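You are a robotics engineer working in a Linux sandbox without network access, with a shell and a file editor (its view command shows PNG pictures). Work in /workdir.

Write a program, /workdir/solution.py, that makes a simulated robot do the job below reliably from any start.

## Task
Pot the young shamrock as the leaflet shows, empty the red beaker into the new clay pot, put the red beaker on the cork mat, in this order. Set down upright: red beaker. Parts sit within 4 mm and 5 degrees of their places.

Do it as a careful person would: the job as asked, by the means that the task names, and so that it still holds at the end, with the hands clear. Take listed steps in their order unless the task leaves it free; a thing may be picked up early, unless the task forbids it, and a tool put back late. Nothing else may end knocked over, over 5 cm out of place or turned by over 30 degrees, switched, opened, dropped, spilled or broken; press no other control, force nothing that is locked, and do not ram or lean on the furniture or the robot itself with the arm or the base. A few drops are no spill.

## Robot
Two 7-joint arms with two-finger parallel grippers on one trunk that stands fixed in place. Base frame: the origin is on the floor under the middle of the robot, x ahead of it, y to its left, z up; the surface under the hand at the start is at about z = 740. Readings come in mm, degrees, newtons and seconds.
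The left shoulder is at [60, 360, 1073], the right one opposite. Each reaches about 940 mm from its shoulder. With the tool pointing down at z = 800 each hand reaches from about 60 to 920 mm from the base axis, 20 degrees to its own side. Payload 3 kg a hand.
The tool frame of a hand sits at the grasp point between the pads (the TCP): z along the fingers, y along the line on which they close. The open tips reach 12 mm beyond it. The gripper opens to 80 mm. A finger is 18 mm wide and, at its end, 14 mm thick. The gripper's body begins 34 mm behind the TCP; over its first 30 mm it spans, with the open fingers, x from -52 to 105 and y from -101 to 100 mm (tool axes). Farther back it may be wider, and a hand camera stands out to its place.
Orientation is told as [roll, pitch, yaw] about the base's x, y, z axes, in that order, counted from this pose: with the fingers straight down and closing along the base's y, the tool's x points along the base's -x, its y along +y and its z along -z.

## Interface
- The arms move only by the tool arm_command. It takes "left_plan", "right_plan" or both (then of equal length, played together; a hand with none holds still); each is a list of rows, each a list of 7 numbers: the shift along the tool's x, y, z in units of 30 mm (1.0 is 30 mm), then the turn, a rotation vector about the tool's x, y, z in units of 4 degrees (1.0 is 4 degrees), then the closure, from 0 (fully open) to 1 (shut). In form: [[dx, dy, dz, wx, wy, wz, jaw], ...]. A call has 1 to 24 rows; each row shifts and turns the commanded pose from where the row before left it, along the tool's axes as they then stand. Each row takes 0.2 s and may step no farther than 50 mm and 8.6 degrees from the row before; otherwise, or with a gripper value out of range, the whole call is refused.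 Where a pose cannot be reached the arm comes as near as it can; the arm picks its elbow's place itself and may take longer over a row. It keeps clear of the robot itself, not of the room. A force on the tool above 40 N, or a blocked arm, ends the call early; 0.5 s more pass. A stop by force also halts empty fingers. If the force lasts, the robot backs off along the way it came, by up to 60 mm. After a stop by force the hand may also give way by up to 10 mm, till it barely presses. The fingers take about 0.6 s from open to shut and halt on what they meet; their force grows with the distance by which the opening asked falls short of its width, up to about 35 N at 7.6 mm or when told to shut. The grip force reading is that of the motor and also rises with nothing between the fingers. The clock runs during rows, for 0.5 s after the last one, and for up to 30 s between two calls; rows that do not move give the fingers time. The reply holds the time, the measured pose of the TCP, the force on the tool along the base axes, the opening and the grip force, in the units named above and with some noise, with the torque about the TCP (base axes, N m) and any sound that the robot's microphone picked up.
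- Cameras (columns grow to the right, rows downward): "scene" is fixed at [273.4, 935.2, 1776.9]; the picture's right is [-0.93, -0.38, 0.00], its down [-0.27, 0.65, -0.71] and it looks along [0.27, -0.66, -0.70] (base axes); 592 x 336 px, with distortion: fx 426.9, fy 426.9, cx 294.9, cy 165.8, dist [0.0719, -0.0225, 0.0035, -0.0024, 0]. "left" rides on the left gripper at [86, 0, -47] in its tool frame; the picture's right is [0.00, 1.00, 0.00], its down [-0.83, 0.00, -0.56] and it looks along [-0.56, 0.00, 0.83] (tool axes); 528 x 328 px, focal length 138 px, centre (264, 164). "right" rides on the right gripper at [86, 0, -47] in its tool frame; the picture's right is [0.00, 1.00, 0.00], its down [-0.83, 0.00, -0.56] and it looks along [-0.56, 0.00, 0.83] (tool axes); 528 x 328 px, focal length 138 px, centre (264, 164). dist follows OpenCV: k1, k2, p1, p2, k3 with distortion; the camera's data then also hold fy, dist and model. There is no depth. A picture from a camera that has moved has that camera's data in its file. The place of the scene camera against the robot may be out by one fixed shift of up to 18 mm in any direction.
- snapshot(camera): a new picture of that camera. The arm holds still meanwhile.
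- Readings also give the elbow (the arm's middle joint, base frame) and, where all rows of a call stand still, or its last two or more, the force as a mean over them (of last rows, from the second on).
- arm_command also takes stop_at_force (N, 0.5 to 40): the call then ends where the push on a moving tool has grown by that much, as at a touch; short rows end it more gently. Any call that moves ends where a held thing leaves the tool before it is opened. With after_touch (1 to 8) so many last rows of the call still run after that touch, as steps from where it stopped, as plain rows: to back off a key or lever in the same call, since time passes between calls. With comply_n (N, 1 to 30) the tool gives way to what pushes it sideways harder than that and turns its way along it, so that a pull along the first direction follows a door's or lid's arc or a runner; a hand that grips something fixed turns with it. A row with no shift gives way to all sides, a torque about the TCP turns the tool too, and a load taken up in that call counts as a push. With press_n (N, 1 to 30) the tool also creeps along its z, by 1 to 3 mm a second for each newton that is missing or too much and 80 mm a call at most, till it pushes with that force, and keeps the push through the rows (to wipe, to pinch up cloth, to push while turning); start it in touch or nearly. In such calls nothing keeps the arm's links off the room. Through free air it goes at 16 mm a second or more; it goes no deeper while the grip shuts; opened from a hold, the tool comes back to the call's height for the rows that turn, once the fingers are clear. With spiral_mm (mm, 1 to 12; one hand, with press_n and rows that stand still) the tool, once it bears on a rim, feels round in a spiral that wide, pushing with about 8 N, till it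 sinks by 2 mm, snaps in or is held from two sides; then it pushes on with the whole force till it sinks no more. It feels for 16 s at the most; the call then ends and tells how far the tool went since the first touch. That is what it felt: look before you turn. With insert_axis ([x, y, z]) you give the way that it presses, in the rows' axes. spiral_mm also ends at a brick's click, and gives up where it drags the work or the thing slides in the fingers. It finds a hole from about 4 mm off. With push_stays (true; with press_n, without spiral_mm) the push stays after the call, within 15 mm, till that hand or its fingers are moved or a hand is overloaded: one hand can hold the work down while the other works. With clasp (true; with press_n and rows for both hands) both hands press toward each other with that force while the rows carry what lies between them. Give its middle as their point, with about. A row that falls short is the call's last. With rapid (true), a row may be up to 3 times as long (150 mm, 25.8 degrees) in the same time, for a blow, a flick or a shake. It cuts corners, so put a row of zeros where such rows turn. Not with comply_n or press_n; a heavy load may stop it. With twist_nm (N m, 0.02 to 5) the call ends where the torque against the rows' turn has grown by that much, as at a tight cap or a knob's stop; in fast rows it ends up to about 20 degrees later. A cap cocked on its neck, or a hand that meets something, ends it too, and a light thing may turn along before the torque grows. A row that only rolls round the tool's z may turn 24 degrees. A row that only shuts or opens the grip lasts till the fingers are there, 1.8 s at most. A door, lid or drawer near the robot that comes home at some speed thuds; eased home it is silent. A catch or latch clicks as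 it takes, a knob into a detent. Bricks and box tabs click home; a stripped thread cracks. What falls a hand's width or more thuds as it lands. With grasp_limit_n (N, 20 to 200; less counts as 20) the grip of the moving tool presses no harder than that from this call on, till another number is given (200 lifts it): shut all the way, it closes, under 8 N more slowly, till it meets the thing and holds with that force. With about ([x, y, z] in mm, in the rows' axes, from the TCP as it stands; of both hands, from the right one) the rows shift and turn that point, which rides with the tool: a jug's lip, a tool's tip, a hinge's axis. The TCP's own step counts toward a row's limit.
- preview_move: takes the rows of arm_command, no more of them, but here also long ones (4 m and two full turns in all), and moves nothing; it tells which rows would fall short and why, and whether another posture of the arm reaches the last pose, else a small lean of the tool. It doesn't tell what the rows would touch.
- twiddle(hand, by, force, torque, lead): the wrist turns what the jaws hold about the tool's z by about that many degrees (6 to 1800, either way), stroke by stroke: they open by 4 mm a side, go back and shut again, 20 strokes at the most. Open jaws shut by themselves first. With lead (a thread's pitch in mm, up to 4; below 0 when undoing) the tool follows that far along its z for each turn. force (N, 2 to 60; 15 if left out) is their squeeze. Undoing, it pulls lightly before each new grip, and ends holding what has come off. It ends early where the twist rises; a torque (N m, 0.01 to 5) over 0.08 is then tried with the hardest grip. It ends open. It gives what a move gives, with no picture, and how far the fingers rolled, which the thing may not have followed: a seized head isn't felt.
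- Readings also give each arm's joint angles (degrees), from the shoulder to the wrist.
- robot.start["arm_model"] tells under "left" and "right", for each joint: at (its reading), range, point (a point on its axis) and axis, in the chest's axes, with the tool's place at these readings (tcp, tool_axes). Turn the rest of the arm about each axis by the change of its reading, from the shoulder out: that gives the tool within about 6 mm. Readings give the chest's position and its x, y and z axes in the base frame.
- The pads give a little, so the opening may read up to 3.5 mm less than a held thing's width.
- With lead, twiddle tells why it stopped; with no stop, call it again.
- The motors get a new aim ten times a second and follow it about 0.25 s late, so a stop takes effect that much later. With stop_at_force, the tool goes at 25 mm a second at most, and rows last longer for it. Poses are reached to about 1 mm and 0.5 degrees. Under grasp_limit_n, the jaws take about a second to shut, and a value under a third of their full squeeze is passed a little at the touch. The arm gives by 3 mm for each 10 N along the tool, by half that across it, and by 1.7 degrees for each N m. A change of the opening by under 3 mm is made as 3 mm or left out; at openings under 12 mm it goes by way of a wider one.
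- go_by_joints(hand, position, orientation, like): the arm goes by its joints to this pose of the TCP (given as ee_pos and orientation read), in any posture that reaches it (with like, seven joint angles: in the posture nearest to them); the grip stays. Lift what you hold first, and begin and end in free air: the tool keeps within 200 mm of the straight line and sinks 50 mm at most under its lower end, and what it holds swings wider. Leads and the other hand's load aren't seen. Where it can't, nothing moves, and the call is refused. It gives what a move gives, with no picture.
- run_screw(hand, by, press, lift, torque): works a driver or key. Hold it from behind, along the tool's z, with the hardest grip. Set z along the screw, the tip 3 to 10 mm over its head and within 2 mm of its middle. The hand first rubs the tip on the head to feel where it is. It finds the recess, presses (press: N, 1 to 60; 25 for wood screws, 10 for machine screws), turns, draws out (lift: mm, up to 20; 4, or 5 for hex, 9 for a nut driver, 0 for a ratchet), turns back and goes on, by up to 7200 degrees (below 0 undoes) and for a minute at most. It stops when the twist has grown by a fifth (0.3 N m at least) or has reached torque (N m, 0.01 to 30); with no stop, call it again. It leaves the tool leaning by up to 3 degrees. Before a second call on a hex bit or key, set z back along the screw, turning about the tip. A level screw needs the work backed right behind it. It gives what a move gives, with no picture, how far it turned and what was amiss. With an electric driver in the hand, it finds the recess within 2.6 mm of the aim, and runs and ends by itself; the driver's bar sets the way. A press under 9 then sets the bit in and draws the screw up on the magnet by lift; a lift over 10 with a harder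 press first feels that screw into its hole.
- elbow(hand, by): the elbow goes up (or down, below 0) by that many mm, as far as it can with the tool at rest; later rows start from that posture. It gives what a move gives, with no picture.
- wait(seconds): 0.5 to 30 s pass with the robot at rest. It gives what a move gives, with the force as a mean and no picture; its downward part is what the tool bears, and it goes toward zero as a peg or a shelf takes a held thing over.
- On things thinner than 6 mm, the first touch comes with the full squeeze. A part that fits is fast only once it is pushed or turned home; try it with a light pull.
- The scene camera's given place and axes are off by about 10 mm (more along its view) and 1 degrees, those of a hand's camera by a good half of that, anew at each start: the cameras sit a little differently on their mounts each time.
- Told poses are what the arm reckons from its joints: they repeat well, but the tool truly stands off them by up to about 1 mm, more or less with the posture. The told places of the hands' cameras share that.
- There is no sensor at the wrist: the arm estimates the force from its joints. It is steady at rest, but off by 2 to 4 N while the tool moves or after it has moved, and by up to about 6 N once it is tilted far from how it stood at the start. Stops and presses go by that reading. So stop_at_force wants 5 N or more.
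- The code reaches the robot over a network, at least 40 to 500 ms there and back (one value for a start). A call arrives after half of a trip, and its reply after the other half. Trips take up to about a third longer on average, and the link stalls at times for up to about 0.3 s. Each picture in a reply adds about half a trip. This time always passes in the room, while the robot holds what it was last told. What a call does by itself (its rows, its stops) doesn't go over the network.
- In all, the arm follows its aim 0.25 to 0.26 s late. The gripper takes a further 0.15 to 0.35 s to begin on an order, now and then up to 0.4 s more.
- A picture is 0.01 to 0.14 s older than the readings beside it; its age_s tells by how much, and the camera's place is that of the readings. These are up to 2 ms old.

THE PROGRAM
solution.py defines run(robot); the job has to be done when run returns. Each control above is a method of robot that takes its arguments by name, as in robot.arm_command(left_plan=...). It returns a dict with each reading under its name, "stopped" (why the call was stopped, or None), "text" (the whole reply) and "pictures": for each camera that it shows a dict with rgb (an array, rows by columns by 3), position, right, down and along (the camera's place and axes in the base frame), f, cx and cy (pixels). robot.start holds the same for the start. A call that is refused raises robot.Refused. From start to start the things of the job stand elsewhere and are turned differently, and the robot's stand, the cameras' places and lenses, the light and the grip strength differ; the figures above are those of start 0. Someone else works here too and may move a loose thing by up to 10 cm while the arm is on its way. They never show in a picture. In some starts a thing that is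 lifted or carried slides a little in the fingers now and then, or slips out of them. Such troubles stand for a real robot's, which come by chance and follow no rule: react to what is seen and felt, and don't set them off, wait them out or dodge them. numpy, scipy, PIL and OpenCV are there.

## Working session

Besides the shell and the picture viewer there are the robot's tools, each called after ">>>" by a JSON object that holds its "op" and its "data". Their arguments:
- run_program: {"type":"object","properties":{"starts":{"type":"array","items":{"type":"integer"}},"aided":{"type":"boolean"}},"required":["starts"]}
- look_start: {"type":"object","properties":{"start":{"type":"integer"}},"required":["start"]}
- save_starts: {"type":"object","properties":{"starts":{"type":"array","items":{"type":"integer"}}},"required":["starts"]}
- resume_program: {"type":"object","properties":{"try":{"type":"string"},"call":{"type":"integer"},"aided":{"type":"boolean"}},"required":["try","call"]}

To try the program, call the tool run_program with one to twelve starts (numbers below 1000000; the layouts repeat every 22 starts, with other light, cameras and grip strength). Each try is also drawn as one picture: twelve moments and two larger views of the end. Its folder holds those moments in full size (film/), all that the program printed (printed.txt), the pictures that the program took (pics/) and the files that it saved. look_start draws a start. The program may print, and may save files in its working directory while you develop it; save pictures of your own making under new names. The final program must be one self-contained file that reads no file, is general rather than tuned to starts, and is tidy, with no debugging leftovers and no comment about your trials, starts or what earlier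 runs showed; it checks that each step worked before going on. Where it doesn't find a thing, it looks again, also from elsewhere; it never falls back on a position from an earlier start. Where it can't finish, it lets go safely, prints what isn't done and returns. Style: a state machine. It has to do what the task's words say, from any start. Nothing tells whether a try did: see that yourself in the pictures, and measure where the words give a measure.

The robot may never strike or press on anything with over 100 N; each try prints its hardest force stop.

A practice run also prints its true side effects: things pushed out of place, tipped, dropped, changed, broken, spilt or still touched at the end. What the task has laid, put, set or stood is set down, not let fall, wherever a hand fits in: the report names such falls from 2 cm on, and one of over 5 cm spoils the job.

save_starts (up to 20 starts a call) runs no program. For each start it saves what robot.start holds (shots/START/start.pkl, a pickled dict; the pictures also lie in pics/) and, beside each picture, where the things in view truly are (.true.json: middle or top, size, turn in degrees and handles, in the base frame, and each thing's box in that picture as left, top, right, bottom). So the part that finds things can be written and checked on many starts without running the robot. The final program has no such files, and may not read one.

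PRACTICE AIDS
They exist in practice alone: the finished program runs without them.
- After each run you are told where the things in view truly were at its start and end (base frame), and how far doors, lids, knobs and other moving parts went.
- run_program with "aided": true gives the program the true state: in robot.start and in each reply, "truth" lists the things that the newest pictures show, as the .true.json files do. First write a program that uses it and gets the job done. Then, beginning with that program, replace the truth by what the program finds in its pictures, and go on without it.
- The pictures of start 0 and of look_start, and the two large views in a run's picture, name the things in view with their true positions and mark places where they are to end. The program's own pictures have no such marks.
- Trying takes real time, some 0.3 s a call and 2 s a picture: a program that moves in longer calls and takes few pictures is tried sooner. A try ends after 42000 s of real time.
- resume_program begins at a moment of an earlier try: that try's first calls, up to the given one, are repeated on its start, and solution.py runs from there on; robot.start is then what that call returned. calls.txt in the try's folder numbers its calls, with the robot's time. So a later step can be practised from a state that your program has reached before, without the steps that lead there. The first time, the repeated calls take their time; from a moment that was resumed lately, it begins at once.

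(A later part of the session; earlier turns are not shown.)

```bash
cd /workdir; sed -n 330,500p src/50_job.py
```

```text
            self.note(name, result.pose)
        return found

    def note(self, name, pose):
        """Enter a thing's new pose, and take along what it bears or belongs to."""
        if name in ("stand", "block") and name in self.world:
            pose = pose @ upright(yaw=180 * (abs(wrapped(yaw_of(pose) - yaw_of(self.world[name]))) > 90))
        if name in ROUND and name in self.world:
            pose = upright(*place_of(pose), yaw_of(self.world[name]))
        if name in self.world and "stand" in self.world and name in (stack := self.stack()):
            change = pose @ inverse(self.world[name])
            self.world.update({part: change @ self.world[part] for part in stack[stack.index(name):]})
        if name == "label" and (name not in self.world or apart(self.world[name], self.world["block"])[0] < 10):
            self.world["block"] = shifted(pose, UP * -LABEL_RISE)
        self.world[name] = pose

    def confirm(self, name, view, faint=False):
        """False if a view shows that a thing is not where it is thought to be; else its pose is refined."""
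        result = measure(name, view, self.world.without(*view.load))
        if result.count < FEW or name == "shamrock" and result.pose[2, 3] > TABLE + 20:
            return True
        near = np.linalg.norm(place_of(result.pose - self.world[name])) < 7
        if near and result.support > (0.7 if name == "stand" else SURE):
            # Seen at a slant, holes tell too little of their distance to go by.
            self.note(name, self.world[name] if name == "drainage disc" else result.pose)
            return True
        return near and faint and result.support > GONE or not self.alarm(name)

    def alarm(self, name):
        """Whether to heed a view that misses a thing: one found again and again in one step is just hard to see."""
        self.alarms[self.todo[0], name] += 1
        return self.alarms[self.todo[0], name] <= 2

    def watch(self, view):
        """Doubt the tall things on the table that a view shows to be gone."""
        for name in set(TALL) - set(self.stack()) - {self.name}:
            if np.linalg.norm(place_of(self.world[name]) - view.eye) < 400:
                result = fit_leaves(view, self.world) if name == "shamrock" else measure(name, view, self.world)
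                if result.count >= FEW and result.support < GONE and self.alarm(name):
                    self.doubted.add(name)

    def examine(self, name, *bearers):
        """Measure a thing, and those that bear it, from close above; the list of views is empty if it is not there."""
        foot = place_of(self.world[name])
        eye = foot + UP * (FOLIAGE_EYE if name == "shamrock" else SHAPES[name].height + 190)
        for view in self.look_from(eye - 130 * self.world[name][:3, 1] * (name == "label"), foot):
            self.watch(view)
            self.doubted.update(bearer for bearer in bearers if not self.confirm(bearer, view))
            result = (fit_foliage(view, self.world[name]) if name == "shamrock"
                      else measure(name, view, self.world, RESTING))
            if result.support > SURE:
                self.note(name, result.pose)
                return [view]
        return []

    def seek(self, name):
        """Look for a thing round its last place, then all over the table. True if it is found."""
        def found(views, region, base=TABLE):
            return views and self.find(name, views, region, base) and (name != "shamrock" or self.examine(name))

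        if name in self.world:
            views = []
            for side in (1, -1):
                views += self.look_round(place_of(self.world[name]), side)
                result = measure(name, views[-1], self.world) if views and name != "shamrock" else None
                if result and result.count >= FEW and result.support > 0.75:
                    # A glance past a load is too coarse for small corrections.
                    if self.held is None or np.linalg.norm(place_of(result.pose - self.world[name])) > 5:
                        self.note(name, result.pose)
                    return True
            last = self.world[name]
            if (last[2, 3] > TABLE + 3 and found(views, surroundings(last, 140), last[2, 3])
                    or found(views, surroundings(last, 240))):
                return True
        return self.held is None and found(self.sweep(), TABLE_REGION)

    def look_round(self, target, side):
        """A picture of a place from one side, as a list that is empty if no hand gets there."""
        if self.held is None:
            return self.look_from(target + (-130, 70 * side, 320), target)
        arm = self.arm
        delivery = plan_peek(arm, self.name, arm.pose @ self.held, target, side, self.world)
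        return [self.look(arm)] if delivery and arm.follow(delivery.path @ inverse(self.held)) else []

    def weigh_up(self, view):
        """Measure how the thing sits in the hand. False if it is not there."""
        name, handling = self.name, HANDLING[self.name]
        if not self.holding():
            return False
        # The shamrock hangs loosely, and stands up on its foot again when it is let go.
        pivot = view.load[name] if name == "shamrock" else view.tool
        result = measure(name, view, view.load, handling.play, pivot)
        # The beaker is so near to the lens that little of its outline shows, and a middling fit may be far out.
        if result.support > (0.8 if name == "beaker" else SURE):
            standing = upright(*place_of(result.pose), yaw_of(view.load[name]))
            self.held = inverse(view.tool) @ (standing if name == "shamrock" else result.pose)
        return True

    # Moving

    def travel(self, arm, tool, joints, opening=80):
        """Take an empty hand to a pose, straight if that is free and else from above. True if it got there."""
        for other in self.arms:
            if other is not arm:
                self.park(other)
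        self.arm, arm.closure = arm, 1 - opening / 80
        way = densified([arm.pose, tool])
        posture = passable(arm, arm.joints, way, self.world)
        if (posture is None or posture_change(posture, joints) > 0.8
                or self.world.clearance(way, gripper_points(80), 40.0).min() < 25):
            high = aloft(tool)
            arm.follow([aloft(arm.pose)])
            posture = passable(arm, joints, [tool, high], World())
            if posture is None or not arm.swing(high, posture):
                return False
            return arm.follow([shifted(tool, UP * min(90, (high - tool)[2, 3]))]) and arm.follow(
                [tool], step=8, stop_at_force=TOUCH)
        return arm.follow([tool], step=45, turn=8)

    def park(self, arm):
        tool = frame(np.multiply(PARKED, (1, arm.outward, 1)), POINTING_DOWN)
        if apart(arm.pose, tool)[0] > 20:
            arm.follow([aloft(arm.pose)])
            arm.swing(tool, arm.chain.solve(tool[None])[0][0])

    def release(self):
        """Open the jaws and draw back."""
        for opening in HANDLING[self.name].release if self.arm.closure == 1 else ():
            self.arm.set_jaws(opening)
        self.held = None
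        self.arm.follow([backed(self.arm.pose, STANDOFF)], step=10)

    def let_go(self):
        """Lower whatever is still held until it rests or the open hand would fit no deeper, and release it."""
        arm, name = self.arm, self.name
        if self.held is not None:
            load = arm.pose @ self.held
            self.world[name] = self.world.settled(name, load)
            if self.holding():
                way = densified([arm.pose, shifted(arm.pose, UP * (self.world[name] - load)[2, 3])], step=3)
                gaps = self.world.without(name).clearance(way, gripper_points(HANDLING[name].release[-1]))
                arm.follow([way[np.append(gaps[1:] < 1, True).argmax()]], step=5, stop_at_force=TOUCH)
        self.release()

    def holding(self):
        return (self.held is not None and not self.arm.slipped
                and self.arm.opening > HANDLING[self.name].widths[0] - 2)

    def give_up(self):
        """Put whatever is still held down on a free spot."""
        if self.holding():
            load = self.arm.pose @ self.held
            delivery = plan_delivery(self.arm, self.name, load, self.free_places(), self.world)
            if delivery:
                self.arm.follow(delivery.path @ inverse(self.held))
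            self.let_go()


def run(robot):
    Job(robot).run()
```

```bash
cd /workdir; cat src/40_planner.py
```

```text
# ------------------------------------------------------------------------------------------------------- grips

# A way to take a thing: the tool's pose in the thing's frame, and how much it is disliked.
Grip = namedtuple("Grip", "tool cost")

# How a thing is handled: its grips, the jaws' opening before the grip, on the thing and by stages after it, the
# squeeze, how far above its seat it may be let go where the hand fits no deeper, and its play in the tool's axes.
# The beaker may cling to one pad, so the jaws close in on it once more to nudge it off.
Handling = namedtuple("Handling", "grips gap widths release squeeze drop play")

# The hand does not reach the pot's floor. A disc that falls flat may skid far aside, so it is let go tipped.
TIPPED = 9.0

# How far things move along their x while they are let go: away from a hand at the rim, or toward a low edge.
DRIFTS = {"saucer": -0.7, "pot": -0.5, "drainage disc": -0.3, "coir disc": 1.7}


def wall_grips(point, azimuth, lean, depth, sways=(0,)):
    """One finger on each side of a wall that faces an azimuth; the fingers lean inward and may sway along it."""
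    return [Grip(backed(frame(point, leaning(azimuth + 180, lean) @ turning(UP * side) @ turning((0, sway, 0))),
                        abs(sway) / 7 - depth), abs(sway) / 20) for side in (90, -90) for sway in sways]


def disc_grips(height):
    """The more the hand leans in the pot, the farther the disc has to fall; the last leans only serve to fetch it."""
    return [Grip(backed(frame(UP * (height - 4 + max(0, lean - 12) / 7), leaning(0, TIPPED + lean, camera_up)), 10),
                 abs(lean) / 5) for lean in (0, 7, -7, 14, -14, 19, 25, 31) for camera_up in (False, True)]


def tuft_grip(azimuth, radius, aside, height, skew, lean, cost):
    """A pinch on one tuft of leaves: the root ball is too soft to be gripped."""
    place = radius * heading(azimuth) + aside * heading(azimuth + 90) + UP * height
    return Grip(frame(place, leaning(azimuth + 180 + skew, lean)), cost)


HANDLING = {
    "stand": Handling([grip for azimuth, radius in ((0, 77.7), (90, 77.7), (180, 77.7), (270, 93.6)) for grip in
                       wall_grips(RECESS + radius * heading(azimuth) + UP * 21, azimuth, 0, 0, (0, 20, -20))],
                      68, (17, 56), (66,), 200, 0, (6, 1, 4, 3, 6, 2)),
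    "saucer": Handling(wall_grips((68.7, 0, 26.4), 0, 27, 2), 22, (2.5, 9), (18,), 200, 20, (6, 0.7, 4, 5, 8, 2)),
    "pot": Handling(wall_grips((67.5, 0, 86), 0, 7, 5), 34, (4.5, 12), (24,), 200, 0, (6, 1, 4, 8, 8, 2)),
    "drainage disc": Handling(disc_grips(12), 78, (51, 58), (57, 62), 20, 36, (3, 1, 3, 0, 0, 0)),
    "coir disc": Handling(disc_grips(13), 78, (51, 58), (57, 62), 20, 24, (3, 1, 3, 0, 0, 0)),
    "shamrock": Handling([tuft_grip(17, 13, -1.5, 104, -11, 22, 0), tuft_grip(17, 13, -1.5, 104, -11, 29, 0.3),
                          tuft_grip(165, 12, 2, 110, -4, 23, 2), tuft_grip(165, 12, 2, 110, -4, 29, 2.3),
                          tuft_grip(235, 13.5, 0, 105, -13, 13, 6), tuft_grip(306, 14, -6, 107, -13, 15, 10),
                          tuft_grip(306, 14, -6, 107, -13, 24, 12), tuft_grip(91, 8, 0, 109, -18, 15, 16)],
                         80, (28, 41), (44, 80), 20, 0, (4, 4, 1, 3, 3, 0)),
    "label": Handling([Grip(frame(UP * height, leaning(90, lean)), cost)
                       for lean, height, cost in ((20, 38, 0), (28, 38, 1), (35, 38, 2), (13, 42, 1.5), (7, 47, 3),
                                                  (19, 48, 3), (28, 48, 3), (-19, 48, 3), (-28, 48, 3))],
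                      72, (52, 57), (68,), 200, 0, (3, 0.5, 3, 0.5, 6, 1)),
    "beaker": Handling([Grip(backed(frame(UP * 58, leaning(0, 86, True)), 2), 0)],
                       80, (49, 58), (80, 62, 80), 200, 0, (6, 0.5, 2, 1, 8, 1)),
}
DISCS = ("drainage disc", "coir disc")
ROUND = ("saucer", "pot", *DISCS, "beaker")

# The pour: at each tilt of the beaker, how far its lip is from the pot's axis and above the pot's foot, and where it
# is in its sweep along the rim. Soil heaps up steeply, so the lip goes to and fro while most of it flows.
POUR = np.array([(0, 104, 250, 1), (30, 94, 226, 1), (60, 76, 168, 1), (80, 64, 122, 1), (100, 62, 93, 1),
                 (115, 62, 97, 1), (117.5, 63, 98, 0), (120, 63.5, 100, 1), (122.5, 64, 102, 0), (125, 65, 105, 1),
                 (127.5, 66, 108, 0), (140, 73, 124, 0)])
LEAD_IN = (0, 0.5, 1, 1.5, 2, 3)
STAGES = np.transpose([np.interp([*LEAD_IN, *4 + np.arange(43) / 6], range(len(POUR)), column) for column in POUR.T])
LIP = np.array([29.0, 0.0, 140.0])

# One heap would reach the rim, so the soil goes to two places. The stages at which the lip is midway in its sweep,
# and at which half of the soil is out.
MIDWAY, HALF = len(LEAD_IN) + 9, len(LEAD_IN) + 18

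# The ways to pour: where the lip ends, seen from the shamrock, on which side the hand is, and how wide the sweep is.
# The best come first: a narrow sweep makes a high heap, and the last crumbs glance off leaves that reach far out.
POURS = sorted(product(range(0, 360, 10), (90, -90, 60, -60), (65, 48, 30)),
               key=lambda pour: FOLIAGE[pour[0] // 10] - pour[2] / 2)


def spins(pose, step=15):
    return np.array([pose @ upright(yaw=yaw) for yaw in range(0, 360, step)])


def aspects(name, pose):
    """The poses that a thing may be said to have: a round one has many."""
    return spins(pose, 6 if name in DISCS else 15) if name in ROUND else pose[None]


def placings(name, pose):
    """The goals of setting a thing down. A goal is a sequence of the thing's poses."""
    return (spins(pose) if name in ROUND + ("shamrock",) else pose[None])[:, None]


def seatings(name, pose):
    """The goals of bringing a thing to its seat."""
    tip = frame((-DRIFTS.get(name, 0.0), 0, 0), turning((0, TIPPED * (name in DISCS), 0)))
    return placings(name, pose) @ tip


def nudgings(name, disc, seat):
    """The goals of pushing a disc in the pot to its seat with the label's stem, which gets deeper than a finger."""
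    goals = []
    for skew, lean, face in product((0, 15, -15, 30, -30), (28, 24, 32), (0, 180)):
        line = upright(*place_of(disc), bearing(place_of(seat - disc)) - 90 + skew)
        way = place_of(inverse(line) @ seat)[1]
        # The stem's face meets the disc's upper edge 5 mm above the stem's end.
        touch = frame((0, -SHAPES[name].radius, SHAPES[name].height), turning((-lean, 0, 0))) @ frame((0, -2, -5))
        goals.append([line @ shifted(touch, (0, y, 0)) @ upright(yaw=face) for y in (max(-1.0, way - 6.0), way)])
    return np.array(goals)


def pourings(world, earlier=None):
    """The goals of pouring, well away from an earlier one."""
    def stage(side, sweep, tilt, radius, height, share):
        # The beaker is skewed so that the hand stays off the leaves, and rolled so that the hand need not go so far.
        sense = np.sign(side)
        lip = upright(yaw=sense * sweep * share) @ upright(-radius, 0, height, -13 * sense)
        roll = side + (85 * sense - side) * share * sweep / 100
        return lip @ frame(axes=turning((0, tilt, 0))) @ upright(*-LIP, roll)

    swings = {kind: np.array([stage(*kind, *row) for row in STAGES]) for kind in {pour[1:] for pour in POURS}}
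    goals = np.array([upright(*place_of(world["pot"]), yaw_of(world["shamrock"]) + end + 180) @ swings[side, sweep]
                      for end, side, sweep in POURS])
    if earlier is None:
        return goals
    return goals[np.linalg.norm(apply((goals - earlier)[:, MIDWAY], LIP[None])[:, 0], axis=1) > 72]


# ---------------------------------------------------------------------------------------------------- planning

STANDOFF = 45.0

Transfer = namedtuple("Transfer", "cost arm name start grip joints goals")
Delivery = namedtuple("Delivery", "path goal")


def densified(poses, step=25.0, turn=10.0):
    dense = [poses[0]]
    for first, second in zip(poses, poses[1:]):
        count = int(max(np.divide(apart(first, second), (step, turn)))) + 1
        dense += [blend(first, second, share / count) for share in range(1, count + 1)]
    return np.array(dense)


def aloft(tool):
    """A tool pose, raised until the hand passes over everything on the table."""
    return shifted(tool, UP * max(0.0, TABLE + 350 - 100 * tool[2, 2] ** 2 - tool[2, 3]))


def assess(arm, tools, riders, world, margin):
    """The cost of each sequence of tool poses, infinite if it is out of reach or too tight, and its first posture."""
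    count, length = tools.shape[:2]
    costs, joints, gaps = np.full(count, np.inf), np.zeros((count, 7)), np.zeros(count)
    near = np.linalg.norm(place_of(backed(tools, HAND)) - arm.chain.shoulder, axis=-1).max(axis=1) < REACH
    gaps[near] = [world.clearance(sequence, riders).min() for sequence in tools[near]]
    free = gaps >= margin * arm.caution
    if free.any():
        postures, strain = arm.chain.solve(tools[free].reshape(-1, 4, 4), arm.caution)
        strain[arm.chain.clearance(postures, world) < 6 * arm.caution] = np.inf
        costs[free] = strain.reshape(-1, length).max(axis=1) + 20 / (gaps[free] + 5)
        joints[free] = postures[::length]
    return costs, joints


def passable(arm, joints, tools, world):
    """The last posture on a way through tool poses; None if the arm cannot follow it or would touch something."""
    postures, strain = arm.chain.trace(joints, densified(tools), arm.caution)
    free = np.isfinite(strain) and arm.chain.clearance(postures, world).min() > 5 * arm.caution - 1
    return postures[-1] if free else None


def assess_picks(arm, name, starts, grip, world):
    tools = starts @ grip
    before = backed(tools, STANDOFF)
    keys = np.stack([tools, before, shifted(before, UP * 60), np.array([aloft(tool) for tool in before])], axis=1)
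    return assess(arm, keys, gripper_points(HANDLING[name].gap), world.without(name), 2.0)


def assess_goals(arm, name, goals, grip, world):
    """The cost and first posture of each goal, and the goals raised to where the hand fits.

    Goals of several poses come in the order of their merit.
    """
    handling, world = HANDLING[name], world.without(name)
    riders = gripper_points(handling.release[-1])
    if goals.shape[1] > 1:
        riders = np.vstack([gripper_points(handling.widths[1]), apply(inverse(grip), SHAPES[name].skin)])
        costs, joints = assess(arm, goals[:, ::3] @ grip, riders, world.without(*DISCS), 1.0)
        for k in np.flatnonzero(np.isfinite(costs)):
            costs[k] += np.inf if passable(arm, joints[k], goals[k] @ grip, world) is None else 0.0
        return costs + np.linspace(0, 15, len(goals)), joints, goals
    goals, tight = goals.copy(), np.ones(len(goals), bool)
    for _ in range(handling.drop // 2):
        tight[tight] = world.clearance(goals[tight, 0] @ grip, riders, 3.0) < 1.5
        if not tight.any():
            break
        goals[tight, 0, 2, 3] += 2
    tools = goals[:, 0] @ grip
    return (*assess(arm, np.stack([tools, backed(tools, STANDOFF)], axis=1), riders, world, 1.5), goals)


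def carry_path(name, start, end, turn, nod, grip, world):
    """Poses of a thing from start to end: it turns about the vertical, nods on the way and passes low over others."""
    count = int(max(np.linalg.norm(place_of(end - start)[:2]) / 25, abs(turn) / 10, nod / 4)) + 2
    turned = frame(place_of(start), turning(UP * turn) @ start[:3, :3])
    shares = np.linspace(0, 1, count)[:, None]
    track = np.array([blend(turned, end, share) for share in shares])
    nods = np.minimum(1.0, 2 * np.sin(np.pi * shares)) * (0, nod, 0)
    track[:, :3, :3] = turning((shares - 1) * turn * UP) @ track[:, :3, :3] @ turning(nods)
    riders = np.vstack([SHAPES[name].skin, apply(grip, gripper_points(HANDLING[name].widths[1]))])
    track[1:-1, 2, 3] = min(start[2, 3], end[2, 3])
    tight = np.ones(count, bool)
    while tight.any():
        tight[tight] = world.clearance(track[tight], riders) < 22
        track[tight, 2, 3] += 8
    heights = maximum_filter1d(track[:, 2, 3], 5)
    track[:, 2, 3] = np.minimum(np.maximum.accumulate(heights), np.maximum.accumulate(heights[::-1])[::-1])
    return track


def deliver(arm, joints, name, start, goal, grip, world):
    """The way on which an arm takes a held thing from its pose to just above a goal; None if there is none."""
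    world = world.without(name)
    turn = wrapped(yaw_of(goal[0]) - yaw_of(start))
    turns = [turn, turn - 360 * np.sign(turn)][:1 + (abs(turn) > 90)]
    # A level hand gets from pointing left to pointing right only by nodding, which the deep beaker allows.
    for nod, turn in product((0, 60) if name == "beaker" else (0,), turns):
        path = carry_path(name, start, goal[0], turn, nod, grip, world)
        if passable(arm, joints, np.concatenate([[start], path, goal]) @ grip, world) is not None:
            return Delivery(path, goal)
    return None


def posture_change(first, second):
    return np.abs(first - second) @ (0.3, 0.3, 1.0, 0.3, 1.5, 0.5, 0.5)


def plan_delivery(arm, name, start, goals, world):
    """The best way to one of the goals for the thing that an arm holds."""
    grip = inverse(start) @ arm.pose
    costs, joints, goals = assess_goals(arm, name, goals, grip, world)
    costs += posture_change(joints, arm.joints) + np.linalg.norm(place_of(goals[:, 0] - start), axis=1) / 100
    ways = (deliver(arm, arm.joints, name, start, goals[k], grip, world)
            for k in np.argsort(costs)[:12] if np.isfinite(costs[k]))
    return next(filter(None, ways), None)


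def plan_transfer(arms, name, goals, world):
    """The best arm and grip to take a thing to one of the goals; None if there is none."""
    starts, options = aspects(name, world[name]), []
    for arm, grip in product(arms, HANDLING[name].grips):
        pick_costs, picks = assess_picks(arm, name, starts, grip.tool, world)
        if np.isfinite(pick_costs).any():
            goal_costs, places, raised_goals = assess_goals(arm, name, goals, grip.tool, world)
            costs = grip.cost + pick_costs[:, None] + goal_costs + posture_change(picks[:, None], places)
            options += [(Transfer(costs[i, j], arm, name, starts[i], grip.tool, picks[i], goals), raised_goals[j])
                        for i, j in zip(*np.nonzero(np.isfinite(costs)))]
    for transfer, goal in sorted(options, key=lambda option: option[0].cost)[:25]:
        arm, tool = transfer.arm, transfer.start @ transfer.grip
        before = backed(tool, STANDOFF)
        if (passable(arm, transfer.joints, [tool, before, aloft(before)], world.without(name)) is not None
                and deliver(arm, transfer.joints, name, transfer.start, goal, transfer.grip, world)):
            return transfer
    return None


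def free_spots(name, world, ground):
    """Places on the known ground where a thing can be put aside, and the room round it there."""
    spots = raised(grid_of(TABLE_REGION, 20.0), TABLE).reshape(-1, 3)
    spots = spots[[cv2.pointPolygonTest(ground, tuple(spot[:2]), True) > 0.7 * SHAPES[name].radius for spot in spots]]
    room = np.min([world.without(name).distance(spots + UP * z, 180.0, table=False) for z in (3, 80)], axis=0)
    room -= SHAPES[name].radius
    return spots[room > 14], room[room > 14]


def spread_spots(arms, name, world, ground, central):
    """A few free spots, well apart: the roomy and near ones first, and if asked those that both arms reach."""
    spots, room = free_spots(name, world, ground)
    reaches = [np.linalg.norm((spots - arm.chain.shoulder)[:, :2], axis=1) for arm in arms]
    reach = np.max(reaches, axis=0) if central else np.min(reaches, axis=0) + 30
    costs = np.maximum(reach, 730) / 30 + 100 / room + np.linalg.norm(spots - place_of(world[name]), axis=1) / 300
    for _ in range(8):
        if np.isfinite(costs).any():
            spot = spots[costs.argmin()]
            costs[np.linalg.norm(spots - spot, axis=1) < 55] = np.inf
            yield spot


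def pickable(arms, name, world):
    return any(np.isfinite(assess_picks(arm, name, aspects(name, world[name]), grip.tool, world)[0]).any()
               for arm, grip in product(arms, HANDLING[name].grips))


def plan_detour(arms, name, goals, world, ground, other, limit):
    """Put the thing itself, or another one that is in its way, aside, so that the transfer costs less than a limit."""
    if not pickable(arms, other, world):
        return None
    for spot in spread_spots(arms, other, world, ground, other == name):
        options = []
        for yaw in range(0, 360, 60) if other == name == "shamrock" else [0]:
            aside = upright(*spot, yaw)
            second = plan_transfer(arms, name, goals, world.moved(other, aside))
            if second and second.cost < limit:
                any_turn = other in ROUND or other != name
                options.append((second.cost, placings(other, aside) if any_turn else aside[None, None]))
        for _, asides in sorted(options, key=lambda option: option[0]):
            first = plan_transfer(arms, other, asides, world)
            if first:
                return first
    return None


def plan_clearing(arms, name, goals, world, ground, loose):
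    """Where no single detour helps, put the loose thing that is nearest to the thing or its goal farther away."""
    def nearness(place):
        return min(np.linalg.norm((place - place_of(pose))[:2]) for pose in (world[name], goals[0, -1]))

    for other in sorted(set(loose) - {name}, key=lambda other: nearness(place_of(world[other]))):
        for spot in spread_spots(arms, other, world, ground, False):
            if nearness(spot) > max(220.0, nearness(place_of(world[other])) + 50):
                transfer = plan_transfer(arms, other, placings(other, frame(spot)), world)
                if transfer:
                    return transfer
    return None


def plan_step(arms, name, goals, world, ground, loose):
    """The next transfer toward taking a thing to a goal; it may put a loose thing, or this one, aside first."""
    direct = plan_transfer(arms, name, goals, world)
    if direct and direct.cost < 15:
        return direct
    limit = direct.cost - 6 if direct else np.inf
    for other in loose:
        freed = other != name and plan_transfer(arms, name, goals, world.without(other))
        detour = freed and freed.cost < limit and plan_detour(arms, name, goals, world, ground, other, limit)
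        if detour:
            return detour
    relay = name in loose and plan_detour(arms, name, goals, world, ground, name, limit)
    return relay or direct or plan_clearing(arms, name, goals, world, ground, loose)


def assembled(world, stand):
    return World({**world, "stand": stand, **{name: stand @ seat for name, seat in SEATS.items()}})


def workable(arms, world, stand):
    """Whether, with the stand in this pose, a disc can be nudged any way, the label put in and the soil poured."""
    def easy(name, goals, world):
        transfer = plan_transfer(arms, name, goals, world)
        return transfer and transfer.cost < 16

    done = assembled(world, stand).without("beaker").moved("label", world["label"])
    disc, grip = done["drainage disc"], HANDLING["beaker"].grips[0].tool
    return (easy("label", (stand @ SEATS["label"])[None, None], done)
            and all(easy("label", nudgings("drainage disc", shifted(disc, 4 * heading(azimuth)), disc),
                         done.without("shamrock")) for azimuth in range(0, 360, 90))
            and any(np.isfinite(assess_goals(arm, "beaker", pourings(done), grip, assembled(done, stand))[0]).any()
                    for arm in arms))


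def plan_stand(arms, world, ground):
    """The smallest move of the stand that makes it workable; None if there is none."""
    def effort(stand):
        distance, turn = apart(stand, world["stand"])
        reach = min(np.linalg.norm(place_of(stand) - arm.chain.shoulder) for arm in arms)
        return distance / 44 + turn / 26 + 3 * (distance > 45 or turn > 27) + reach / 200

    stands = [shifted(world["stand"], distance * heading(azimuth)) @ upright(yaw=turn)
              for distance in (0, 30, 44, 70, 100, 140) for azimuth in range(0, 360 if distance else 1, 30)
              for turn in (0, 13, -13, 26, -26, 50, -50, 90, -90, 135, -135, 180)]
    skin = SHAPES["stand"].skin
    for stand in sorted(stands, key=effort) if pickable(arms, "stand", world) else ():
        if (min(cv2.pointPolygonTest(ground, tuple(p[:2]), True) for p in apply(stand, skin[::7])) > -15
                and world.without("stand").clearance(stand[None], skin, table=False)[0] > 10
                and workable(arms, world, stand)):
            transfer = plan_transfer(arms, "stand", stand[None, None], world)
            if transfer:
                return transfer
    return None


def plan_view(arm, eye, target, world):
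    """The easiest tool pose that has the camera at the eye with the target well in view, and its posture."""
    axes = [leaning(azimuth, lean) for azimuth in range(0, 360, 20) for lean in (-28, -14, 0, 14)]
    tools = np.array([frame(eye - a @ LENS, a) for a in axes if (a @ GAZE) @ unit(target - eye) > 0.925])
    costs, joints = assess(arm, tools[:, None], gripper_points(80), world, 12.0)
    best = np.argmin(costs + posture_change(joints, arm.joints))
    return (tools[best], joints[best]) if np.isfinite(costs[best]) else None


def plan_peek(arm, name, start, target, side, world):
    """The way to a pose from which the camera of a loaded hand sees the target past one side of the load."""
    grip = inverse(start) @ arm.pose
    goals = []
    for axes in (spins(start) @ grip)[:, :3, :3]:
        eye = target - 380 * unit(axes @ (GAZE + (0, 0.9 * side, 0)) - 0.3 * UP)
        goals.append([frame(eye - axes @ LENS, axes) @ inverse(grip)])
    return plan_delivery(arm, name, start, np.array(goals), world)
```

```bash
cd /workdir; cat src/30_eyes.py
```

```text
# ------------------------------------------------------------------------------------------------------ vision

# Spans of hue, saturation and brightness, all from logarithms of the colour against that of the table top.
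ANY = (-999.0, 999.0)
COLOURS = {
    "stand": ((20, 42), (0.17, 0.45), (-2.2, -0.35)),
    "wood": ((10, 55), (0.07, 0.6), ANY),
    "saucer": ((174, 200), (0.17, 9.0), ANY),
    "glaze": ((150, 215), (0.06, 9.0), ANY),
    "pot": ((21, 37), (0.38, 9.0), ANY),
    "lit clay": ((15, 42), (0.22, 9.0), (-0.45, 9.0)),
    "drainage disc": ((28, 80), (0.027, 0.13), (-1.3, 9.0)),
    "pale": (ANY, (-1.0, 0.25), (-1.3, 9.0)),
    "coir disc": ((39, 52), (0.42, 0.85), ANY),
    "shamrock": (ANY, (-1.0, 0.25), (-9.0, -0.7)),
    "black": (ANY, ANY, (-9.0, -2.2)),
    "leaves": ((108, 150), (0.2, 9.0), ANY),
    "label": ((71, 92), (0.45, 9.0), ANY),
    "block": ((38, 57), (0.18, 0.46), (-2.0, -0.38)),
    "beaker": ((0, 19), (0.36, 9.0), ANY),
    "mat": ((50, 63), (0.29, 0.5), (-0.8, 0.3)),
    "leaflet": (ANY, (-1.0, 0.3), (-0.3, 9.0)),
}

# What tells the inside of an outline from the outside, where that is not just the thing's colour against white.
TONES = {"stand": {"wood": 1}, "saucer": {"glaze": 1}, "pot": {"pot": 1, "lit clay": 1, "leaflet": -0.5},
         "drainage disc": {"drainage disc": 0.5, "pale": 0.5},
         "shamrock": {"shamrock": 1, "black": 1, "leaves": 1, "leaflet": -0.5}}

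# How each thing is searched for: the colour and height of slices through it, and the turns to try.
SEARCHES = {
    "saucer": ([("saucer", 25)], [0]),
    "pot": ([("pot", 10), ("pot", 45), ("pot", 84)], [0]),
    "beaker": ([("beaker", 10), ("beaker", 70), ("beaker", 135)], [0]),
    "stand": ([("stand", 20)], range(0, 180, 5)),
    "mat": ([("mat", 5)], range(0, 90, 5)),
    "shamrock": ([("shamrock", 8), ("leaves", 80), ("leaves", 100)], [0]),
    "label": ([("label", 22), ("label", 40)], range(-180, 0, 8)),
    "leaflet": ([("leaflet", 130), ("leaflet", 180), ("leaflet", 230)], range(-114, -65, 3)),
    "coir disc": ([("coir disc", 12)], [0]),
    "block": ([("block", 21)], range(0, 180, 8)),
}
TABLE_REGION = ((500.0, 1130.0), (-660.0, 660.0))
LEAFLET_REGION = ((840.0, 1200.0), (-660.0, 660.0))

# How far a fit may shift and turn a pose along and about its own axes.
RESTING = (20.0, 20.0, 0.0, 0.0, 0.0, 10.0)
NUDGED = (3.0, 3.0, 0.0, 0.0, 0.0, 1.0)
MOUNTED = (4.0, 4.0, 8.0, 0.6, 0.6, 0.6)

# How many pixels from an outline its edges are looked for, round by round.
NEAR = (6, 4, 2, 1.5)
FAR = (14, 9, *NEAR)
WIDE = (32, 22, *FAR)

# The radius of the shamrock's leaves as seen from straight above, all the way round from its x axis.
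FOLIAGE = (43.1, 43.4, 46.0, 49.2, 44.6, 36.5, 39.9, 44.7, 44.6, 46.8, 49.2, 47.0, 42.3, 37.9, 41.2, 41.6, 42.9, 44.0,
           46.4, 43.3, 39.9, 41.7, 42.3, 43.6, 46.8, 47.5, 44.5, 37.7, 38.1, 42.9, 42.4, 43.5, 45.0, 48.4, 40.5, 40.4)

# Heights above the shamrock's foot: of its lowest leaf, of its widest part, and of the camera that looks down on it.
LOWEST_LEAF, FOLIAGE_HEIGHT, FOLIAGE_EYE = 38.0, 80.0, 240.0

# The holes in the drainage disc.
HOLES = np.vstack([ring(0, 0, 1), ring(16, 0, 6)])

# A measured pose, the share of what was looked at that bears it out, and how many points of it were in sight.
Fit = namedtuple("Fit", "pose support count")
SURE, GONE, FEW = 0.55, 0.3, 40

# How near to a camera an edge is still of use, and the weight of a fit's first guess against the edges.
NEAREST, PRIOR = 30.0, 10.0


class Camera:
    """What has been learnt about a hand camera: its true seat on the mount, and the colour it gives the table."""

    def __init__(self):
        self.mount, self.white = np.eye(4), None


class View:
    """One picture of a hand camera."""

    def __init__(self, picture, camera, tool, opening, load=None):
        self.rgb, self.camera, self.tool, self.opening = picture["rgb"].astype(np.float32), camera, tool, opening
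        self.load = load or World()
        self.told = frame(apply(tool, LENS[None])[0], np.column_stack([picture[k] for k in ("right", "down", "along")]))
        self.focal, self.centre = picture["f"], np.array([picture["cx"], picture["cy"]]) - 0.5
        self.maps = {}

    @property
    def eye(self):
        return place_of(self.told @ self.camera.mount)

    def project(self, points, mount=None):
        """The pixels of points; those behind the camera land far outside of the picture."""
        pose = self.told @ (self.camera.mount if mount is None else mount)
        local = (points - place_of(pose)) @ pose[:3, :3]
        return np.clip(local[..., :2] / np.maximum(local[..., 2:], 1e-3) * self.focal + self.centre, -2e4, 2e4)

    def likeness(self, colour, softness=1.0):
        """How much each pixel looks like a colour, from 0 to 1."""
        if (colour, softness) not in self.maps:
            rgb = cv2.GaussianBlur(self.rgb, (0, 0), 0.6) / self.camera.white
            red, green, blue = np.moveaxis(np.log(rgb + 0.02), -1, 0)
            hue = (np.degrees(np.arctan2(green - blue, red - green)) + 90) % 360 - 90
            features = hue, np.hypot(green - blue, red - green), np.log(rgb.mean(axis=-1) + 0.02)
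            result = np.ones_like(hue)
            for feature, (low, high), soft in zip(features, COLOURS[colour], (5.0, 0.008 + 0.12 * features[1], 0.2)):
                result *= np.clip(0.5 + np.minimum(feature - low, high - feature) / (soft * softness), 0.0, 1.0)
            self.maps[colour, softness] = result.astype(np.float32)
        return self.maps[colour, softness]

    def unhidden(self, margin, subject=None):
        """1 where the own gripper, grown by a margin, and its load, unless that is the subject, hide nothing."""
        mask = np.ones(self.rgb.shape[:2], np.float32)
        solids = [apply(self.tool, corners(np.array(box) + (-margin, margin)))
                  for box in fingers(self.opening) + [((-20, 20), (-100, 100), (-40, -34))]]
        solids += [apply(pose, SHAPES[name].skin) for name, pose in self.load.without(subject).items()]
        for solid in solids:
            cv2.fillConvexPoly(mask, cv2.convexHull(np.rint(self.project(solid)).astype(np.int32)), 0.0)
        return mask

    @staticmethod
    def sample(image, pixels):
        return map_coordinates(image, [pixels[..., 1], pixels[..., 0]], order=1)

    def in_sight(self, points, world):
        """Whether no thing stands between each point and the camera."""
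        lengths = np.minimum(np.arange(3.0, 300.0, 3.0), np.linalg.norm(self.eye - points, axis=1)[:, None])
        rays = points[:, None] + unit(self.eye - points)[:, None] * lengths[..., None]
        return world.distance(rays, 2.0, table=False).min(axis=1, initial=2.0) > 0.5

    def shown(self, points, world):
        """The pixels of those points that nothing hides."""
        pixels = self.project(points)
        return pixels[(self.sample(self.unhidden(2), pixels) > 0.99) & self.in_sight(points, world)]

    def outline(self, name, pose, world):
        """Points of a thing on its outline, as far as nothing hides them, with their pixels and outward normals."""
        unhidden = cv2.erode(self.unhidden(1.5, name), np.ones((3, 3)), borderValue=0)
        parts, polygons = [(np.zeros((0, 3)), np.zeros((0, 2)))], []
        for hull in SHAPES[name].hulls:
            hull = hull[apply(inverse(self.told) @ pose, hull)[:, 2] > NEAREST / 3]
            if len(hull) < 4:
                continue
            pixels = self.project(apply(pose, hull)).astype(np.float32)
            loop = cv2.convexHull(pixels, returnPoints=False)[:, 0]
            loop = np.append(loop, loop[0])
            shares = np.linspace(0, 1, 32, endpoint=False)[:, None, None]
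            points = (hull[loop[:-1]] * (1 - shares) + hull[loop[1:]] * shares).swapaxes(0, 1).reshape(-1, 3)
            steps = np.repeat(np.diff(pixels[loop], axis=0), len(shares), axis=0)
            track = self.project(apply(pose, points)).clip(0, unhidden.shape[::-1])
            walked = np.concatenate([[0.0], np.cumsum(np.linalg.norm(np.diff(track, axis=0), axis=1) + 1e-6)])
            marks = np.arange(0.5, walked[-1], max(1.5, walked[-1] / 250))
            points = np.column_stack([np.interp(marks, walked, axis) for axis in points.T])
            parts.append((points, unit(steps[np.searchsorted(walked, marks) - 1][:, ::-1] * (1, -1))))
            polygons.append(pixels[loop])
        points, normals = (np.vstack(column) for column in zip(*parts))
        placed = apply(pose, points)
        pixels = self.project(placed)
        free = np.minimum(*(self.sample(unhidden, pixels + side * normals) for side in (3, -3))) > 0.99
        free &= apply(inverse(self.told), placed)[:, 2] > NEAREST
        free &= (points[:, 2] < LOWEST_LEAF) | (name != "shamrock")
        for polygon in polygons if len(polygons) > 1 else []:
            free &= np.array([cv2.pointPolygonTest(polygon, tuple(p), False) < 0 for p in pixels + normals], bool)
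        free[free] = self.in_sight(placed[free], world.without(name))
        return points[free], pixels[free], normals[free]

    def edges(self, colour, pixels, normals, reach):
        """How far along each normal the colour ends, and where such an edge was found."""
        steps = np.arange(-reach - 3, reach + 3.01, 0.25)
        line = pixels[:, None] + steps[:, None] * normals[:, None]
        rgb = np.stack([self.sample(self.rgb[..., c], line) for c in range(3)], axis=-1)
        rgb = 3 * rgb - 2 * self.camera.white * np.mean(rgb / self.camera.white, axis=-1, keepdims=True)
        tones = TONES.get(colour, {colour: 1, "leaflet": -0.5})
        inner = np.minimum(1.0, sum(share * self.likeness(tone, 6) for tone, share in tones.items()))
        like = np.cumsum(self.sample(inner, line), axis=1)
        contrast = np.linalg.norm(rgb[:, 15:-9] - rgb[:, 9:-15], axis=-1)
        ending = (like[:, 9:-15] - like[:, :-24] - like[:, 24:] + like[:, 15:-9]) / 9
        peak = np.zeros(contrast.shape, bool)
        peak[:, 1:-1] = (contrast[:, 1:-1] >= contrast[:, :-2]) & (contrast[:, 1:-1] >= contrast[:, 2:])
        score = peak * (contrast > 4) * (ending > 0.05) * ending * contrast
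        score *= 1 - 0.4 * (steps[12:-12] / reach) ** 2
        best = score.argmax(axis=1).clip(1, score.shape[1] - 2)
        before, top, after = (np.take_along_axis(contrast, best[:, None] + k, axis=1)[:, 0] for k in (-1, 0, 1))
        fraction = np.clip(0.5 * (before - after) / np.minimum(before - 2 * top + after, -1e-6), -1, 1)
        return steps[best + 12] + 0.25 * fraction, score.max(axis=1, initial=0.0) > 0


def grid_of(region, cell):
    return np.stack(np.meshgrid(*(np.arange(low, high, cell) for low, high in region), indexing="ij"), axis=-1)


def raised(grid, z):
    return np.concatenate([grid, np.full(grid.shape[:-1] + (1,), float(z))], axis=-1)


def learn_white(views):
    """The table top is the commonest pale colour at the table's height."""
    points = raised(grid_of(((540, 900), (-500, 500)), 8), TABLE).reshape(-1, 3)
    samples = []
    for view in views:
        pixels = view.project(points)
        pixels = pixels[view.sample(view.unhidden(12), pixels) > 0.99]
        samples.append(np.column_stack([view.sample(view.rgb[..., c], pixels) for c in range(3)]))
    samples = np.vstack(samples)
    white = np.median(samples, axis=0)
    for _ in range(3):
        white = np.median(samples[np.ptp(np.log((samples + 2) / white), axis=1) < 0.08], axis=0)
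    return white


def search(name, views, world, region=TABLE_REGION, base=TABLE, margin=2.0):
    """The free place where slices through a thing best match its colours in the views, and how well they do."""
    slices, yaws = SEARCHES[name]
    shape, cell = SHAPES[name], 8.0 if name == "leaflet" else 3.0
    grid = grid_of(region, cell)
    half = int(shape.radius / cell) + 8
    local = grid_of([(-half * cell, (half + 0.5) * cell)] * 2, cell)
    scores = np.zeros((len(yaws),) + grid.shape[:2], np.float32)
    for colour, height in slices:
        points = raised(grid, base + height)
        total, weight = np.zeros(grid.shape[:2], np.float32), np.zeros(grid.shape[:2], np.float32)
        for view in views:
            pixels = view.project(points).astype(np.float32)
            trust = cv2.remap(view.unhidden(margin), pixels, None, cv2.INTER_LINEAR)
            trust *= (300 / np.linalg.norm(points - view.eye, axis=-1)) ** 2
            total += trust * cv2.remap(view.likeness(colour), pixels, None, cv2.INTER_LINEAR)
            weight += trust
        plan = total / (weight + 0.05)
        for score, yaw in zip(scores, yaws):
            section = raised(local, height) @ turning(UP * yaw)
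            solid = shape.distance(section) < cell * 0.6
            inside = cv2.fillConvexPoly(np.zeros(solid.shape, np.uint8), cv2.convexHull(
                cv2.findNonZero(solid.astype(np.uint8))), 1)
            gap = cv2.distanceTransform(1 - inside, cv2.DIST_L2, 3)
            around = (gap > 1.5) & (gap < 5)
            if name == "leaflet":
                # Only the ends of a board tell it from what lies before and behind it.
                around &= np.abs(section[..., 0]) > 215
                inside[np.abs(section[..., 0]) < 165] = 0
            kernel = inside / inside.sum() - 0.7 * around / around.sum()
            score += cv2.filter2D(plan, -1, kernel.astype(np.float32), borderType=cv2.BORDER_CONSTANT) / len(slices)
    scores[:, world.without(name, "mat", "block").distance(raised(grid, base + 10), 30.0, table=False) < 8] = 0
    turn, row, column = np.unravel_index(scores.argmax(), scores.shape)
    return upright(*grid[row, column], base, yaws[turn]), float(scores.max())


def fit(views, world, freedom, reaches=NEAR, cameras=(), about=None):
    """Fit the outlines of some things, and the mounts of some cameras, to the edges in the views.

    The freedom of each thing is told along and about its own axes, or those of the frame given as about.
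    """
    starts = {**{name: world[name] for name in freedom}, **{camera: camera.mount for camera in cameras}}
    spreads = {**freedom, **dict.fromkeys(cameras, MOUNTED)}
    unknowns = [(key, axis) for key in starts for axis in np.flatnonzero(spreads[key])]
    values = np.zeros(len(unknowns))

    def pose_at(key, values):
        change = np.zeros(6)
        for (owner, axis), value in zip(unknowns, values):
            if owner == key:
                change[axis] = value * spreads[key][axis]
        pivot = starts[key] if about is None else about
        return pivot @ frame(change[:3], turning(change[3:])) @ inverse(pivot) @ starts[key]

    def misses(group, values):
        view, name, points, targets, normals = group
        mount = pose_at(view.camera, values) if view.camera in cameras else None
        return np.sum((view.project(apply(pose_at(name, values), points), mount) - targets) * normals, axis=1)

    for reach in reaches:
        groups, counts = [], dict.fromkeys(freedom, 0)
        for view, name in product(views, freedom):
            points, pixels, normals = view.outline(name, pose_at(name, values), world)
            # From very near, a millimetre is more than a pixel and counts as the unit of error.
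            zoom = np.maximum(1.0, view.focal / np.linalg.norm(apply(pose_at(name, values), points) - view.eye, axis=1))
            offsets, found = view.edges(name, pixels, normals, reach * (np.median(zoom) if len(zoom) else 1.0))
            counts[name] += len(points)
            targets = pixels + offsets[:, None] * normals
            groups.append((view, name, points[found], targets[found], (normals / zoom[:, None])[found]))
        errors = np.concatenate([misses(group, values) for group in groups])
        slopes = np.column_stack([np.concatenate([
            (misses(group, values + 0.01 * nudge) - misses(group, values)) / 0.01
            if key in (group[1], group[0].camera) else np.zeros(len(group[2])) for group in groups])
            for (key, _), nudge in zip(unknowns, np.eye(len(unknowns)))])
        step = np.zeros(len(unknowns))
        for scale in reach * np.array([1.0, 0.5, 0.3, 0.2, 0.2]):
            weighted = slopes.T / (1 + ((errors + slopes @ step) / scale) ** 2)
            step = -np.linalg.solve(weighted @ slopes + PRIOR * np.eye(len(step)), weighted @ errors + PRIOR * values)
        values += step
        for camera in cameras:
            camera.mount = pose_at(camera, values)
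    close = dict.fromkeys(freedom, 0)
    for group in groups:
        close[group[1]] += int(np.sum(np.abs(misses(group, values)) < 0.9))
    return {name: Fit(pose_at(name, values), close[name] / max(counts[name], 1), counts[name]) for name in freedom}


def darkness(views, world, points):
    """How dark some points look in red, against the table, in the views that show them; 0 if none does."""
    levels = np.concatenate([view.sample(view.rgb[..., 0], view.shown(points, world)) / view.camera.white[0]
                             for view in views])
    return 1 - np.median(levels) if len(levels) else 0.0


def fit_holes(views, region, base):
    """The drainage disc's pose from its seven holes: its colour is too like that of the table."""
    grid, patch = grid_of(region, 1.0), raised(grid_of([(-19, 20)] * 2, 1.0), 0)
    fits = []
    for view in views:
        pixels = view.project(raised(grid, base + SHAPES["drainage disc"].height)).astype(np.float32)
        plan = np.log(cv2.remap(view.rgb[..., 1], pixels, None, cv2.INTER_LINEAR) + 5)
        spread = np.sqrt(np.abs(cv2.blur(plan ** 2, (39, 39)) - cv2.blur(plan, (39, 39)) ** 2) + 1e-4)
        for yaw in range(0, 60, 6):
            holes = np.exp(-np.sum((patch[..., None, :] - apply(upright(yaw=yaw), HOLES)) ** 2, axis=-1) / 7).sum(-1)
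            match = cv2.filter2D(plan, -1, (holes.mean() - holes) / (holes.std() * holes.size)) / spread
            place = np.average(grid.reshape(-1, 2), axis=0, weights=np.exp(40 * (match - match.max())).ravel())
            fits.append(Fit(upright(*place, base), float(match.max()), match.size))
    return max(fits, key=lambda each: each.support)


def fit_foliage(view, pose):
    """The shamrock's pose from the outline of its leaves in a view from above."""
    known = np.fft.rfft(FOLIAGE)[:len(FOLIAGE) // 2] * 2 / len(FOLIAGE)
    circles = np.array([ring(radius, FOLIAGE_HEIGHT, 180) for radius in np.arange(28.25, 58.0, 0.5)])
    # This measure of green is blind to both the grey of the table and the red of the pot.
    green = view.rgb / view.camera.white @ (-0.31, 1.0, -0.69) * cv2.dilate(view.likeness("leaves"), np.ones((5, 5)))
    place = place_of(pose)
    usual = max(np.median(view.sample(green, view.project(circles[:16] + place))), 0.03)
    cover = green / np.maximum(cv2.dilate(green, np.ones((5, 5))), 0.4 * usual)
    for _ in range(6):
        covered = np.clip((view.sample(cover, view.project(circles + place)) - 0.3) / 0.4, 0.0, 1.0)
        outline = 28 + 0.5 * np.maximum.accumulate(covered[::-1]).sum(axis=0)
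        seen = np.fft.rfft(outline)[:len(known)] * 2 / len(outline)
        matches = np.fft.irfft(np.concatenate([[0, 0], (seen * known.conj())[2:]]), 360) * 180
        yaw = matches.argmax()
        offset = seen[1] - known[1] * np.exp(-1j * np.radians(yaw))
        place = place + (offset.real, -offset.imag, 0.0)
    likeness = matches.max() / (np.linalg.norm(seen[2:]) * np.linalg.norm(known[2:]) + 1e-6)
    return Fit(upright(*place, yaw), likeness ** 2 * (abs(seen[0] - known[0]) < 10), len(outline))


def surroundings(pose, span):
    return [(centre - span, centre + span) for centre in place_of(pose)[:2]]


def fit_leaves(view, world):
    """How much green there is where the shamrock's leaves are thought to be."""
    pose = world["shamrock"]
    heart = view.shown(apply(pose, np.vstack([ring(30, 90, 30), ring(20, 105, 30)])), world.without("shamrock"))
    green = cv2.dilate(view.likeness("leaves"), np.ones((5, 5)))
    return Fit(pose, view.sample(green, heart).sum() / max(len(heart), 1), len(heart))


def measure(name, view, world, freedom=NUDGED, about=None):
    """The pose of a thing near the place where it is thought to be."""
    if name == "drainage disc" and name not in view.load:
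        return fit_holes([view], surroundings(world[name], 30), world[name][2, 3])
    # The camera's own height is a little uncertain, so a thing may seem to float; its size tells how far it is.
    floating, best = np.maximum(freedom, (0, 0, 3, 0, 0, 0)), None
    for reaches in [NEAR] if freedom is NUDGED else [NEAR, FAR, WIDE]:
        if not best or best.support < 0.8:
            result = fit([view], world, {name: floating}, reaches, about=about)[name]
            best = result if not best or result.support > best.support + 0.03 else best
    return best._replace(pose=shifted(best.pose, UP * (world[name] - best.pose)[2, 3] * (not freedom[2])))
```

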